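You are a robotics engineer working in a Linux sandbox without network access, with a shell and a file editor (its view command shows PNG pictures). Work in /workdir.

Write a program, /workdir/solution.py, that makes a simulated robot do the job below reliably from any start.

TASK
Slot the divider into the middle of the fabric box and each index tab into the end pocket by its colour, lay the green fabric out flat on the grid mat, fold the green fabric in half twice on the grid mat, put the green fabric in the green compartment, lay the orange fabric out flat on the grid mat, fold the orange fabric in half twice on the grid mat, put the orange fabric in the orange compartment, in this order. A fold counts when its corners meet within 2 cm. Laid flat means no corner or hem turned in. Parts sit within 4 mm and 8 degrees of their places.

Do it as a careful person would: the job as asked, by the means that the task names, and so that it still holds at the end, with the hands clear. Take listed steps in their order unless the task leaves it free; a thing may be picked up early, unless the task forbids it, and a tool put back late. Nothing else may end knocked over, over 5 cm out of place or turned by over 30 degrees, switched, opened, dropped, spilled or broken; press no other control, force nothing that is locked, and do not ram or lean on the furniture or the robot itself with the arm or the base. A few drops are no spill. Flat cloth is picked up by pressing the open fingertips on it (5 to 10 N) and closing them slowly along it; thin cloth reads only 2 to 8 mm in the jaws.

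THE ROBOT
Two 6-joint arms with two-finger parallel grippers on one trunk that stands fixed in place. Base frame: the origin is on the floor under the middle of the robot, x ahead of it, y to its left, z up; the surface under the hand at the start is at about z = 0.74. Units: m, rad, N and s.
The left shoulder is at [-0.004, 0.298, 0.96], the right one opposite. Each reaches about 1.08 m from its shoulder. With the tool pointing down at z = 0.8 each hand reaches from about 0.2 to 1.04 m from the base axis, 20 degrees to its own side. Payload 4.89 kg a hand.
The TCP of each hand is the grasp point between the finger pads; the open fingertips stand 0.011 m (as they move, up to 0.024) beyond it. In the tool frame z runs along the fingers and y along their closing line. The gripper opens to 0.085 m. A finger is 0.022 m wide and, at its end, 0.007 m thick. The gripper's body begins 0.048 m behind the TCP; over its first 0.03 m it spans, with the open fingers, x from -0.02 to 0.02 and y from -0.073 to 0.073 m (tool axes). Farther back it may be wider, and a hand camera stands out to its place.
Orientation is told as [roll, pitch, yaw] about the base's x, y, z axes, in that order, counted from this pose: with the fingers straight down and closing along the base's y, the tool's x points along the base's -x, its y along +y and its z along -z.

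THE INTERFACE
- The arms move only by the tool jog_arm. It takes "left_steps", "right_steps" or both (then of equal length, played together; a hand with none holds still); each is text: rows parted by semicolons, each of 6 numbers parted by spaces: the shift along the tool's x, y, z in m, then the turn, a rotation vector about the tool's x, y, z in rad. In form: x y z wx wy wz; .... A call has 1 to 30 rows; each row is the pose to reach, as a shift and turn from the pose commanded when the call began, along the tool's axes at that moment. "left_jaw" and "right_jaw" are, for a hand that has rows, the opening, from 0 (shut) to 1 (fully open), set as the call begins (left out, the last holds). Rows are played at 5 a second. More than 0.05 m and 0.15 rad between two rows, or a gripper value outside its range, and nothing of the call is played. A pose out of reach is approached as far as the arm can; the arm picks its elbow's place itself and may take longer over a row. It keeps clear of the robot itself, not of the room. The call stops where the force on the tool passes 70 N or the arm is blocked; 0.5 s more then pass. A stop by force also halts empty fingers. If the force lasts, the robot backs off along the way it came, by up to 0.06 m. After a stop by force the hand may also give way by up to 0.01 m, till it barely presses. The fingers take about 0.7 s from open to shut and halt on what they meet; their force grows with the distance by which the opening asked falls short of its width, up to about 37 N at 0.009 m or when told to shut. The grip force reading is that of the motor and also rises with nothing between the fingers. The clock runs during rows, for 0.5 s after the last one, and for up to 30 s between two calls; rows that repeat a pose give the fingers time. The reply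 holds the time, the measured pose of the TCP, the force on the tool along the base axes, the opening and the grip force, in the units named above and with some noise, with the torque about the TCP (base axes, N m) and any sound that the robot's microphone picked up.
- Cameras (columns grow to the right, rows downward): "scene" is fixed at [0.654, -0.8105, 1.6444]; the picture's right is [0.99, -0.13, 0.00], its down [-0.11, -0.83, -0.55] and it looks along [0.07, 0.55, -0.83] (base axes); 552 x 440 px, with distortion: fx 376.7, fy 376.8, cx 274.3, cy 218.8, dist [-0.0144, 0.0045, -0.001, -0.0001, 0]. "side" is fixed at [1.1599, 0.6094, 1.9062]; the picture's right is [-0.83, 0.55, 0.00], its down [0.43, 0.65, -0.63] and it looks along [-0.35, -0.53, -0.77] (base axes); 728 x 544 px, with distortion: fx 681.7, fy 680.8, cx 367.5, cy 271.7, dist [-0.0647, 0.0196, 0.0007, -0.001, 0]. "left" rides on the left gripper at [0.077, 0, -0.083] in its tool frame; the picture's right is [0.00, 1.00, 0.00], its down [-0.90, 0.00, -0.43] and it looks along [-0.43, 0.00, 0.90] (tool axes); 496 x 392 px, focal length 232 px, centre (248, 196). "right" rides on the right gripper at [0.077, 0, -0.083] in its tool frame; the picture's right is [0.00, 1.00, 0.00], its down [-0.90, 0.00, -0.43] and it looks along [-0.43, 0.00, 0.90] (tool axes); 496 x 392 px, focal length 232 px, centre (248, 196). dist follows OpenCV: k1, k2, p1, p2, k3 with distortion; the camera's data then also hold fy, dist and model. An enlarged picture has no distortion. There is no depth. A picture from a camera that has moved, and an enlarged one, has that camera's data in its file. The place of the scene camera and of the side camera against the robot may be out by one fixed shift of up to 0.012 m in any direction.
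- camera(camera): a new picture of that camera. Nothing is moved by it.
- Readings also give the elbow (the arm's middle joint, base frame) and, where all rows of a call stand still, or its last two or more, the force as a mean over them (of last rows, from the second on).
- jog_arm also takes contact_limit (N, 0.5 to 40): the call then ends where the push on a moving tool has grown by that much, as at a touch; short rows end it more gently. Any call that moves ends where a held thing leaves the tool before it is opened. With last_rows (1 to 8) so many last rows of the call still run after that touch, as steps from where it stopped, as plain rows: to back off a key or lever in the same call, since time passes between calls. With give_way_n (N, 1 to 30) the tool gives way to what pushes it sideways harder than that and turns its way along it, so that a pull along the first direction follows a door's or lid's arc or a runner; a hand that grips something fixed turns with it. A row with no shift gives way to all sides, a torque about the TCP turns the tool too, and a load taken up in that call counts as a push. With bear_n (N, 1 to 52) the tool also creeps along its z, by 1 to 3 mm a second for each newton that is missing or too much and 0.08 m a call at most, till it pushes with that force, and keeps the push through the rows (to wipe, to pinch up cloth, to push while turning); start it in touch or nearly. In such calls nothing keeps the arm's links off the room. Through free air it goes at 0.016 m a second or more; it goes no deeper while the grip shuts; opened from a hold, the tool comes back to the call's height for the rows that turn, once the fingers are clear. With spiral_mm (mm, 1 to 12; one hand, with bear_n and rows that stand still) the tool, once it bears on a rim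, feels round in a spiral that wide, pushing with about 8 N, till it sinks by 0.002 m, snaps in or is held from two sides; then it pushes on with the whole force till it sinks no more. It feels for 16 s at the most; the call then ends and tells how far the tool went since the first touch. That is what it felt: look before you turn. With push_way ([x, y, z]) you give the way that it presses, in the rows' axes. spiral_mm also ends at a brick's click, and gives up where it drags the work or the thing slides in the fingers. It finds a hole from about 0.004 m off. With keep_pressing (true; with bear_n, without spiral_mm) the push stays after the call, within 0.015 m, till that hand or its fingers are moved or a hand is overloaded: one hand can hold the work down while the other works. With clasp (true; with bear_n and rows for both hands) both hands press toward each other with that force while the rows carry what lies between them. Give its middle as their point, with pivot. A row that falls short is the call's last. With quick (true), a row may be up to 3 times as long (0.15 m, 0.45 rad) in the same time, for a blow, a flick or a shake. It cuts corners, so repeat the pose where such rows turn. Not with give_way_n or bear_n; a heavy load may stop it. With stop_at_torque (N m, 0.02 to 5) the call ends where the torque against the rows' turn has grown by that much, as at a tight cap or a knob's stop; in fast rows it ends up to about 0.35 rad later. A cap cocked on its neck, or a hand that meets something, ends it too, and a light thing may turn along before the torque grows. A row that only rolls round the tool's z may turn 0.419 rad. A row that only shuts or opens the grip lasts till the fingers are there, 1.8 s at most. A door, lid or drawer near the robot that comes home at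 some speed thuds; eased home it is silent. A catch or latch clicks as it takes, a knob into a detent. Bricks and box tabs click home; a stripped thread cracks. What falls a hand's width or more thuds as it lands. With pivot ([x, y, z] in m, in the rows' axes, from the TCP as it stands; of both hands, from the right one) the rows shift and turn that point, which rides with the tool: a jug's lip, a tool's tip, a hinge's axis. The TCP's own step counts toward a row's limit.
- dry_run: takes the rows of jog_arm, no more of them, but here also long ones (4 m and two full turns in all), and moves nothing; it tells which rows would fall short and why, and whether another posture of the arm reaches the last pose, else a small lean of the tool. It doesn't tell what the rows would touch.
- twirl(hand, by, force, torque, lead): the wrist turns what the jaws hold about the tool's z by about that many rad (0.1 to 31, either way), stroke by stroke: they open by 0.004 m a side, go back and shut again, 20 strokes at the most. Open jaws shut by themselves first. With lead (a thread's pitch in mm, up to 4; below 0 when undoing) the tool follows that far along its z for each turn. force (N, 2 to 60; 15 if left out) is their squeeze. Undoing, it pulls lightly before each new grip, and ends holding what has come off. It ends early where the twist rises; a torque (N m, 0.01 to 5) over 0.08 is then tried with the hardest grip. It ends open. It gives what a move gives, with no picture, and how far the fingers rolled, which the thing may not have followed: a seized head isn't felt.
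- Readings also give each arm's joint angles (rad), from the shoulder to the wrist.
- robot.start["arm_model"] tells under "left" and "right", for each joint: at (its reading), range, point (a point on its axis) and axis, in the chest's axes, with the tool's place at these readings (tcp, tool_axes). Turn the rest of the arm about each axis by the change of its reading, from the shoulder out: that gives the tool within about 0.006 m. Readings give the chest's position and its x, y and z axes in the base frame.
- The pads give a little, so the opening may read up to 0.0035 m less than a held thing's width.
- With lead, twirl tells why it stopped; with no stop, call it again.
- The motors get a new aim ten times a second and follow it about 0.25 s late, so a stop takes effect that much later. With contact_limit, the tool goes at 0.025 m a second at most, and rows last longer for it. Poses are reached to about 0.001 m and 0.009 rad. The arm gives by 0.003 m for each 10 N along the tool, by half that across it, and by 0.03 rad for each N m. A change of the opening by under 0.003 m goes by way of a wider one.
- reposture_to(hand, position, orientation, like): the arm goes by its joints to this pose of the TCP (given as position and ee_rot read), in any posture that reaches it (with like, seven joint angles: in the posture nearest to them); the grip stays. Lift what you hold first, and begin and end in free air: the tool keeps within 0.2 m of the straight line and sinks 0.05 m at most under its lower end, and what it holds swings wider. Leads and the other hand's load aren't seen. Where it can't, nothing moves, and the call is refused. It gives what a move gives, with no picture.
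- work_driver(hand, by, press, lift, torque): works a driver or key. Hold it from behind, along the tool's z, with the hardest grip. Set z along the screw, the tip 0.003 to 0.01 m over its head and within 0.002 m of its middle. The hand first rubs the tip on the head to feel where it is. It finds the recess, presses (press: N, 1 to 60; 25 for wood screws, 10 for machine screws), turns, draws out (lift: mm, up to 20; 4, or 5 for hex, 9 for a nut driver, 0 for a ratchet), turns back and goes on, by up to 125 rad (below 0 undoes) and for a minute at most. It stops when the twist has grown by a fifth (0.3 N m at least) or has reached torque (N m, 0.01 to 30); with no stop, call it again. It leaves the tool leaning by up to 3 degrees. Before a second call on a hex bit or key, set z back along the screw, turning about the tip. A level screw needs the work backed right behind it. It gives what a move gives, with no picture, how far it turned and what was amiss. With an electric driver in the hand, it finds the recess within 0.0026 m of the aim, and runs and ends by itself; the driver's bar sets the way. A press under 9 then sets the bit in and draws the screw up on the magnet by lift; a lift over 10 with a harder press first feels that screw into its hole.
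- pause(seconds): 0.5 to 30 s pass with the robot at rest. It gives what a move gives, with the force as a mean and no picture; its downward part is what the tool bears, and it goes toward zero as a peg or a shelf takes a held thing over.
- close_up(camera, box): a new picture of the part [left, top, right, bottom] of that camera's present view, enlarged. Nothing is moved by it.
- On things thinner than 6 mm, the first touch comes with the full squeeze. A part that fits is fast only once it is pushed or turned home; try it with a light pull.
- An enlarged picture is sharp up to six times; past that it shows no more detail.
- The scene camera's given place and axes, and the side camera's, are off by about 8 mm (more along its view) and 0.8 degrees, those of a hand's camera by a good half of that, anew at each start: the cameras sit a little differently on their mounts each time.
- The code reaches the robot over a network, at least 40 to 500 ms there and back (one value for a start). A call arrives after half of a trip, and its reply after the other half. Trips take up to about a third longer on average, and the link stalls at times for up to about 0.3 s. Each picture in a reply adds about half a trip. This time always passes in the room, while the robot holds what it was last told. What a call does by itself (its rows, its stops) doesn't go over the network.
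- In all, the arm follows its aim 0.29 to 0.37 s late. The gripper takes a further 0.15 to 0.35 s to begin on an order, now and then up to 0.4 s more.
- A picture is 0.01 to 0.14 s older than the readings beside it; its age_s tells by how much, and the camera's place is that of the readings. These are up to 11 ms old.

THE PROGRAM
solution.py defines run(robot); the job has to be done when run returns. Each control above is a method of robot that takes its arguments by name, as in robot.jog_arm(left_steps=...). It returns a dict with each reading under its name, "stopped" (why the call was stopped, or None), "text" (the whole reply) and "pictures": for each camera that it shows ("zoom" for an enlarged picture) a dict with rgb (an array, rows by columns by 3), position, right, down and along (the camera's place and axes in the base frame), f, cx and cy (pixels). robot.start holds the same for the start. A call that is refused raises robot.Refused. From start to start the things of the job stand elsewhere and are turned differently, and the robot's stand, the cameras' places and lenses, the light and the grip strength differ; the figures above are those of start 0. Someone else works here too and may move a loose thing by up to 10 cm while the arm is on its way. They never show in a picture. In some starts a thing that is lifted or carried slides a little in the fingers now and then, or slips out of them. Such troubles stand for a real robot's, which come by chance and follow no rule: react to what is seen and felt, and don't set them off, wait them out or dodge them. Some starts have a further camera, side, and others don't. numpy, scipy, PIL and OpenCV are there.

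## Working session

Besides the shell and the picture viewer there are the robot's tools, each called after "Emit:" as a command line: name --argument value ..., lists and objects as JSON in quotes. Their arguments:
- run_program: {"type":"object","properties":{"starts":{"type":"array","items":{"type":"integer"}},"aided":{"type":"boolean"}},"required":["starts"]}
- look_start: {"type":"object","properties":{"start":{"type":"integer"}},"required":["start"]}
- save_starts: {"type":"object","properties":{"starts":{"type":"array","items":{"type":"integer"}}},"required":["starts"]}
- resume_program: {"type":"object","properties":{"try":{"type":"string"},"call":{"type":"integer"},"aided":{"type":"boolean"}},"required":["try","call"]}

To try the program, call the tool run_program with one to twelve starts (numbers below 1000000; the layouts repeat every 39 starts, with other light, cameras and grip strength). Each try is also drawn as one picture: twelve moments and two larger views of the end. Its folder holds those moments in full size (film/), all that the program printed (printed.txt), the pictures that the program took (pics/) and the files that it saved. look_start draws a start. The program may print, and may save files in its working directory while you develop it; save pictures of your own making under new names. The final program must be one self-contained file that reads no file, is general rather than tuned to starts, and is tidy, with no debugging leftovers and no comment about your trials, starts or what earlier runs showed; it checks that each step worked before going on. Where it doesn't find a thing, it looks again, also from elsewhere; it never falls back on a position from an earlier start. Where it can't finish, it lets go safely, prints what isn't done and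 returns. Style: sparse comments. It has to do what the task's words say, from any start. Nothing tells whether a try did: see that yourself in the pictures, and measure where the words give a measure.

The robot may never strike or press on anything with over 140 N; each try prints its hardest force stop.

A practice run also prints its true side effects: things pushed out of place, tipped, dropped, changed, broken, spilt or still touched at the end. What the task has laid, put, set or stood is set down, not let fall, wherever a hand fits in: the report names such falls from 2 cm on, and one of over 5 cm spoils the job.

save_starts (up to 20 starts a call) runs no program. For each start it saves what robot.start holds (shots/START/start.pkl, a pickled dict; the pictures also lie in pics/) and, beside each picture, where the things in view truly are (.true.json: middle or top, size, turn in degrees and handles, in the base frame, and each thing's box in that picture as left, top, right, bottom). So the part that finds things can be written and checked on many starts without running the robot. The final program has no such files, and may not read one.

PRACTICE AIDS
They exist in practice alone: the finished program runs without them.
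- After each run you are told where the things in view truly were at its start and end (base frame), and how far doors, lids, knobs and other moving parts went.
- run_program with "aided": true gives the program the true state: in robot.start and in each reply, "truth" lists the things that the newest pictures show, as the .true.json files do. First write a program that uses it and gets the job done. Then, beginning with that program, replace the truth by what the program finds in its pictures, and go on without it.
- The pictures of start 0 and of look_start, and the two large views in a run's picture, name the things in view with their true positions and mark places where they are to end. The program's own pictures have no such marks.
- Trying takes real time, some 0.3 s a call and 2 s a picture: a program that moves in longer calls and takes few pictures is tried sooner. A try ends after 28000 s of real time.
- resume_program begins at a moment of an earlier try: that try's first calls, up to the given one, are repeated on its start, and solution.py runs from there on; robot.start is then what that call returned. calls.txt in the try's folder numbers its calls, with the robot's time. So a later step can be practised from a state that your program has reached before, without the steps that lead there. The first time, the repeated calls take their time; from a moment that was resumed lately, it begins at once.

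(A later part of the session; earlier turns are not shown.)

View /workdir/view/a.png

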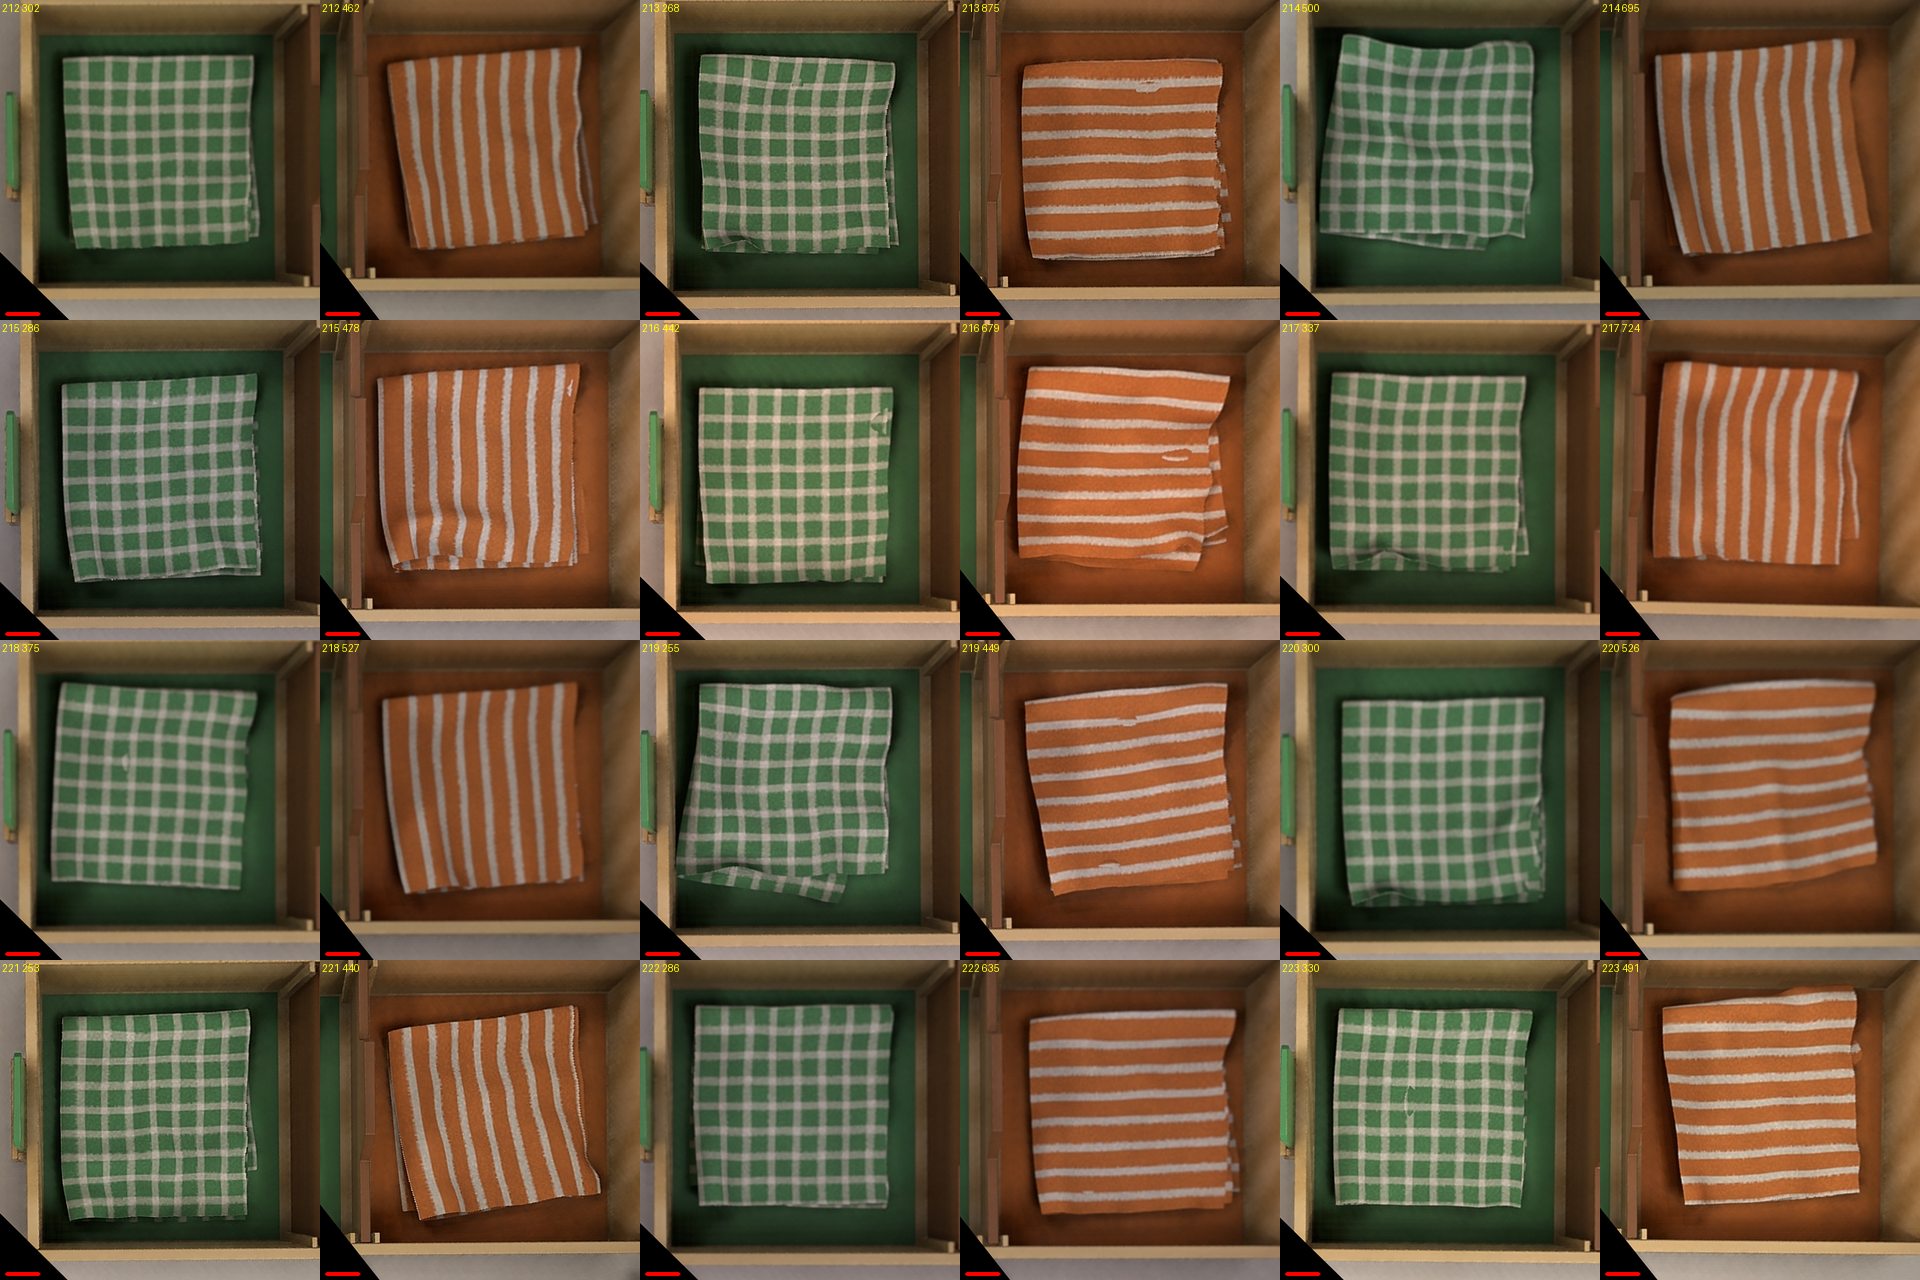

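```bash
cd /workdir && python tools/verify.py 033 packet >/dev/null && cp view/a.png view/b.png && python tools/verify.py 033 last 214 216 219 221 > /dev/null
```

```text
(no output)
```

View /workdir/view/b.png

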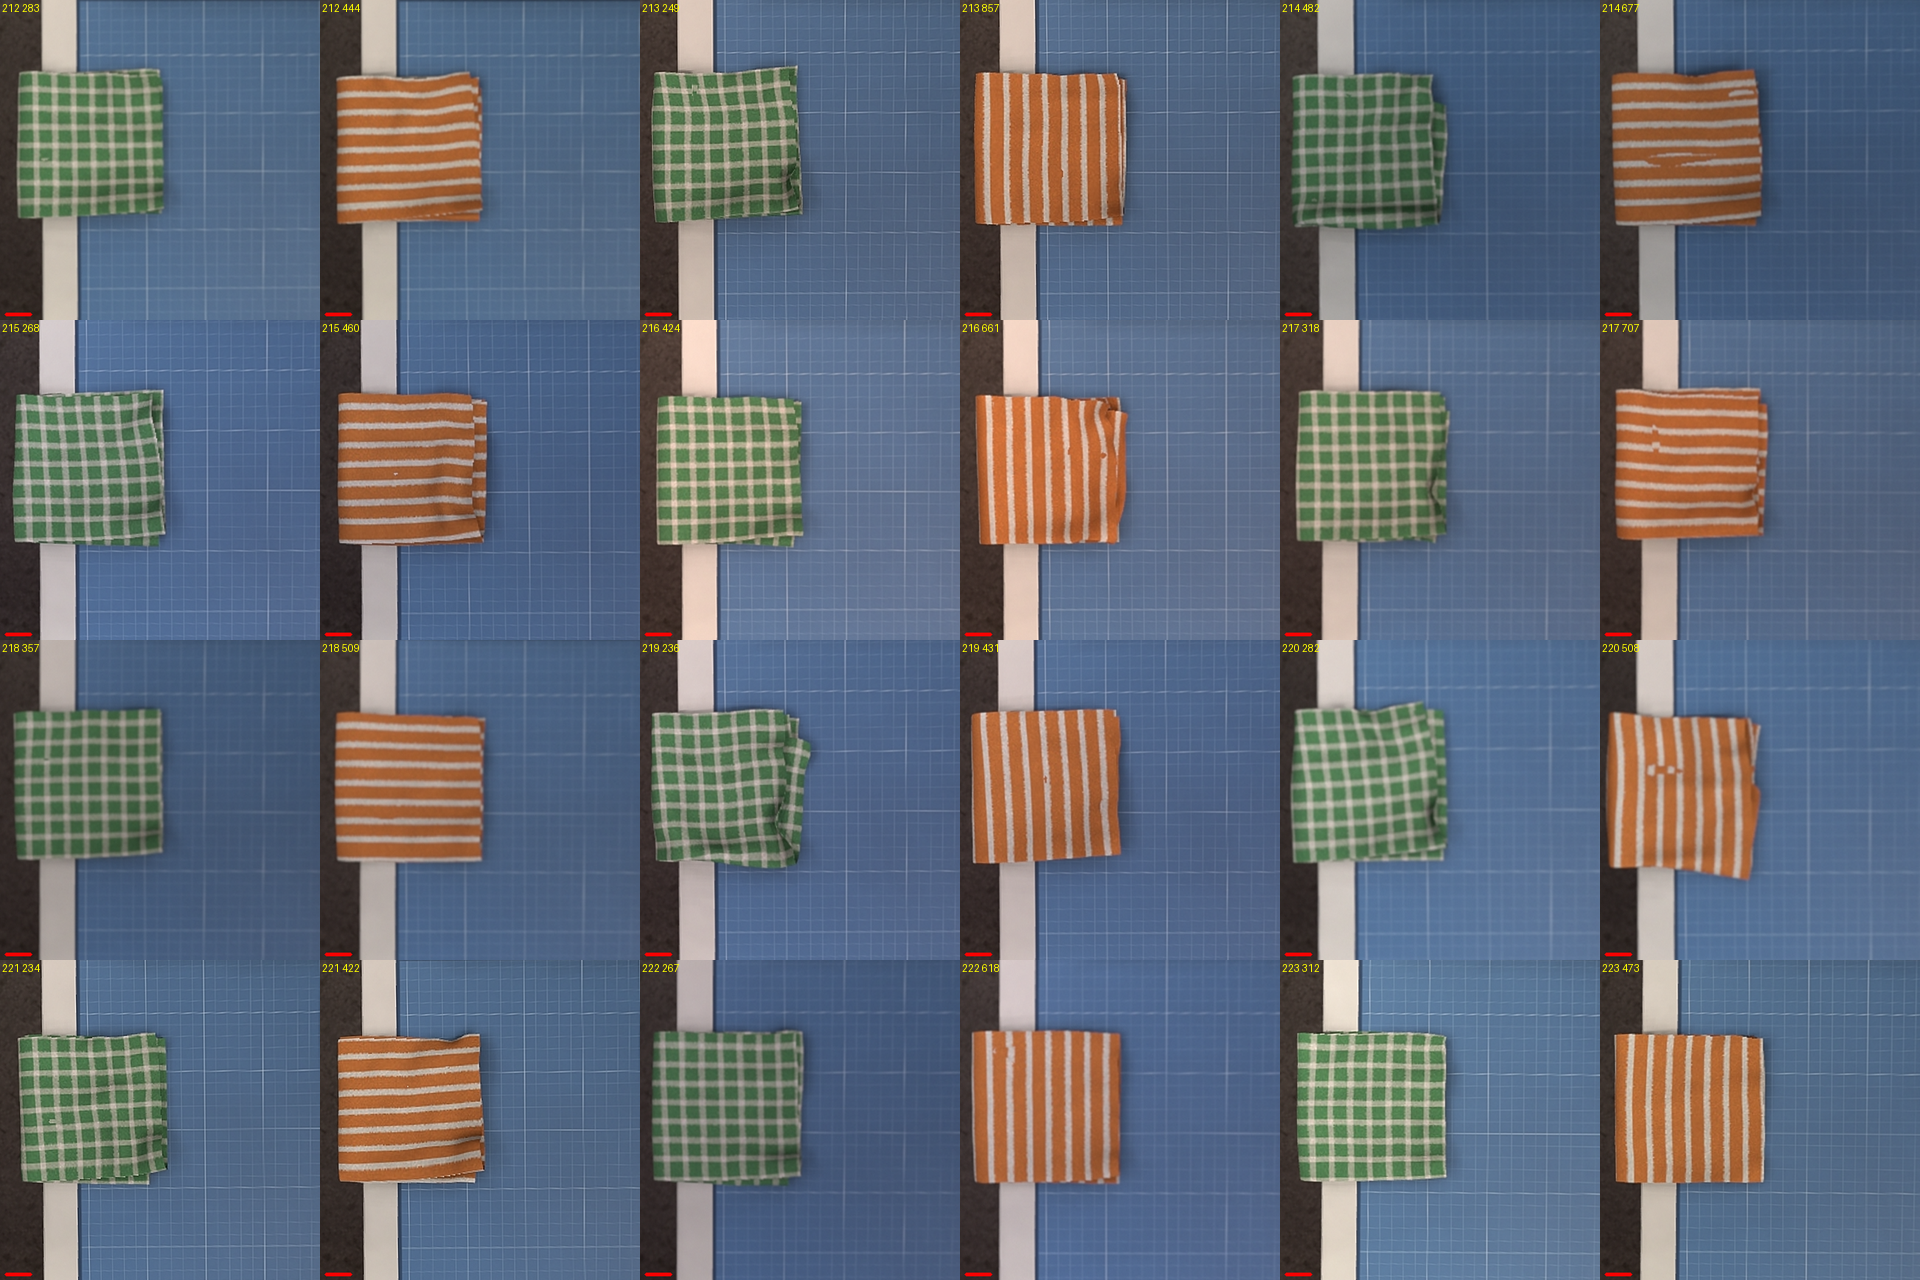

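View /workdir/view/a.png

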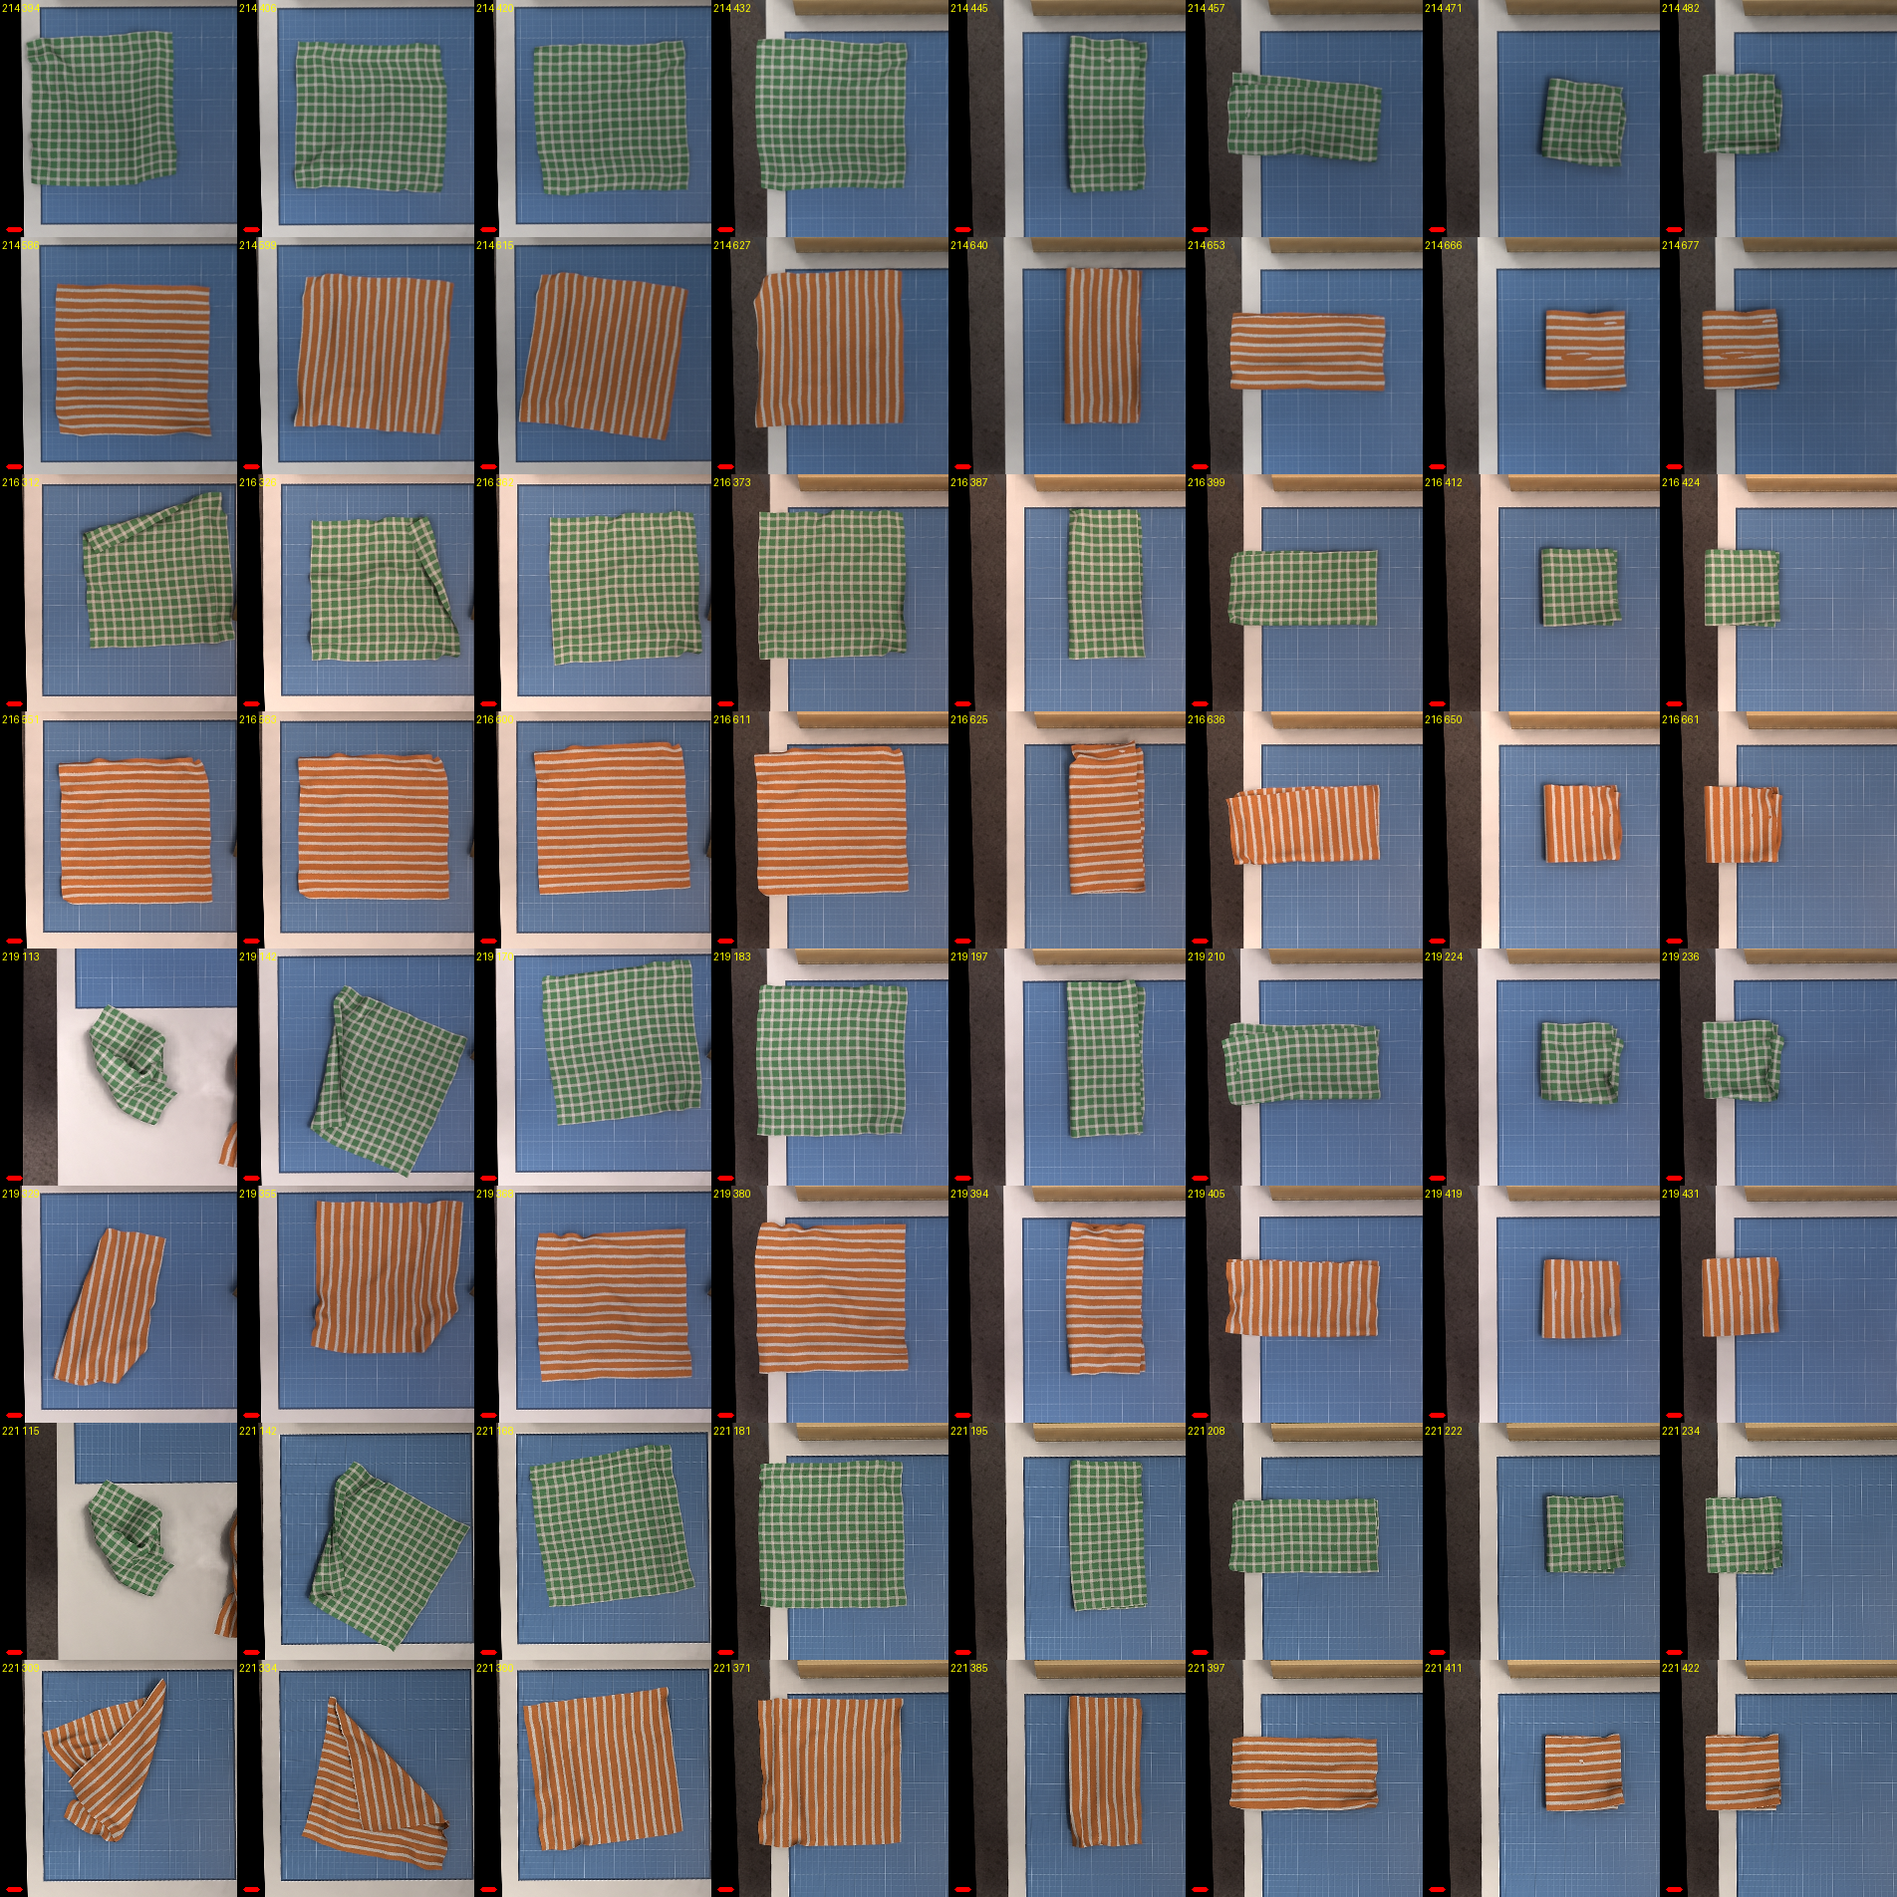

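```bash
cd /workdir && sed -n 268,375p src/40_fabric.py
```

```text
    def slide(self, point, stops, closing=None):
        """Slides the fabric under the pressed fingertips; each stop is a place for the point, and a turn."""
        swings = [0.0] + [swing for _, swing in stops]
        if closing is None:
            closing = turn(-(min(swings) + max(swings)) / 2 * UP) @ self.mat.R[:, 1]
        way = lambda _: [{'right': (place, turn(swing * UP) @ closing)} for place, swing in stops]
        self.press(self.choose({'right': (point, closing)}, way), 0.06)
        (p, R), rows, last = self.body.pose('right'), [], np.zeros(3)
        for place, swing in stops:
            goal = np.r_[(place - point)[:2], swing]
            count = 3 + int(max(norm((goal - last)[:2]) / 0.008, abs(goal[2] - last[2]) / 0.08))
            rows += [last + s * (goal - last) for s in np.r_[eased(count), 1]]
            last = goal
        self.body.play({'right': [(p + at_height(row, 0.0), turn(row[2] * UP) @ R) for row in rows]}, bear_n=PRESS)
        self.withdraw()

    def centre(self, cloth):
        """Brings the fabric to the middle of the mat, square with it."""
        corners = cloth.quad()[0]
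        askew = wrap(bearing(corners[1] - corners[0]) - bearing(self.mat.R[:, 0]), np.pi / 2)
        note('shift', self.mat.local(corners.mean(0))[:2].round(3), '%.2f' % askew)
        self.slide(corners.mean(0), [(self.mat.place([-0.005, 0, 0]), -askew)])

    def scrape(self, cloth):
        """Slides the worst flaw out over the table's edge, where what is tucked in drops free, and draws it back."""
        flaw, middle = cloth.flaws()[0], cloth.quad()[0].mean(0)
        reach = (flaw.rim - middle) @ flaw.outward
        swing = wrap(bearing(-self.mat.R[:, 0]) - bearing(flaw.outward) + 0.4) - 0.4
        out = self.cell.brink + 2 * max(flaw.gap, cloth.faults().short - 0.005) + 0.035 - reach
        back, square = np.clip(out - 0.12, 0.0, 0.03), np.pi / 4 * (reach > 0.145)
        note('scrape', self.mat.local(flaw.rim)[:2].round(2), '%.0f %.0f %.2f %.3f' % (1000 * flaw.size, 1000 * flaw.gap, swing, out))
        mark([(middle, middle, flaw.rim, True)], 'strokes')
        stops = [(back - 0.02, -0.02, 0.1 * swing), (back - 0.02, -0.02, swing), (-min(out, 0.12), -0.02, swing),
                 (back * np.cos(square) - 0.005, back * np.sin(square), swing + square)]
        self.slide(middle - back * flaw.outward, [(self.mat.place([u, v, 0]), angle) for u, v, angle in stops])

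    def overhang(self, cloth):
        return (np.abs(self.mat.local(cloth.edge)[:, :2]) - MAT / 2).max()

    def iron(self, cloth):
        done = []
        for flaw in cloth.flaws():
            if len(done) < 3 and (flaw.size > 0.008 or not done) and all(norm(flaw.foot - stroke[0]) > 0.07 for stroke in done):
                note('flaw', self.mat.local(flaw.foot)[:2].round(2), '%.0f %.0f' % (1000 * flaw.size, 1000 * flaw.astride))
                done += self.smooth(flaw)
        mark(done, 'strokes')

    def let_go(self, opening=0.03):
        self.body.stay(self.held, 4, opening)
        self.withdraw()

    def withdraw(self):
        poses = {hand: self.body.pose(hand) for hand in self.held}
        self.body.sweep({hand: [self.body.in_reach(hand, p - 0.06 * R[:, 2], R)] for hand, (p, R) in poses.items()}, 0.15)
        self.left_at, self.held = [self.tip(hand) for hand in self.held], {}

    def set_down(self):
        """Lays whatever is still held on the mat and opens the fingers."""
        body = self.body
        empty = [hand for hand in self.held if not HOLDING < body.width(hand) < 0.02]
        self.left_at = [self.tip(hand) for hand in self.held] or self.left_at
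        self.held = {hand: grip for hand, grip in self.held.items() if hand not in empty}
        if empty:
            body.sweep({hand: [raised(body.pose(hand), 0.05)] for hand in empty}, jaws={hand: PLEAT for hand in empty})
        if not self.held:
            return
        with contextlib.suppress(Trouble):
            if len(self.held) == 1:
                body.travel({hand: self.cell.park(hand) for hand in HANDS if hand not in self.held})
        middle = np.mean([self.tip(hand) for hand in self.held], axis=0)
        goals = self.mat.place([[-0.08, 0.08, max(middle[2] - self.mat.p[2], 0.05)], [-0.08, -0.04 * (len(self.held) == 1), 0.012]])
        body.sweep({hand: [(body.pose(hand)[0] + goal - middle, body.pose(hand)[1]) for goal in goals] for hand in self.held}, 0.15)
        self.let_go()

    def tauten(self, most):
        """Draws the hands apart till the cloth pulls; gives how far they have parted."""
        p, R = self.body.pose('right')
        away = level(self.tip('right') - self.tip('left'))
        self.body.play({'right': [(p + away * s, R) for s in np.arange(0.004, max(most, 0.01), 0.004)]}, contact_limit=2.0)
        self.check_hold()
        note('taut %.3f %.3f %.1f' % (norm(self.tip('right') - self.tip('left')), norm(self.body.pose('right')[0] - p), (self.body.force('left') - self.body.force('right')) @ away / 2))
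        return (self.body.pose('right')[0] - p) @ away

    def lay_out(self, grips, course):
        """Hangs the fabric from both hands, taut, and lays it down."""
        self.pinch(grips)
        course.span -= 0.008
        self.carry(course.rising(0.3), ease=True)
        course.span += self.tauten(0.35 - course.span) - 0.005
        self.carry(course.sinking()[:1], ease=True)
        self.carry(course.sinking()[1:] + course.landing(DRAW), 0.14)
        self.land(course.lead * course.end.R[:, 0])

    def hang_out(self, spots):
        """Hangs the fabric from the right hand by its best spot, and trails it across the mat."""
        station = lambda u, v, z: {'right': (self.mat.place([u, v, z]), self.mat.R[:, 1])}
        options = (self.choose({'right': (spot.point, spot.closing)}, lambda _: [station(-0.05, -0.1, 0.0)])
                   for spot in sorted(spots, key=lambda spot: -spot.merit))
        note('hang')
        self.pinch(next(filter(None, options), None))
        grip = self.held['right']
        self.carry([{'right': (grip.point + 0.25 * UP, grip.inward)}, station(-0.05, 0.0, 0.38)], ease=True)
        self.carry([station(-0.06, 0.17, 0.34)], ease=True)
        self.carry([station(-0.06, 0.16, 0.28), station(-0.05, -0.06, 0.06), station(-0.05, -0.11, 0.026)], 0.15)
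        self.land(-self.mat.R[:, 1])

    def plan_lay(self, cloth, spots):
```

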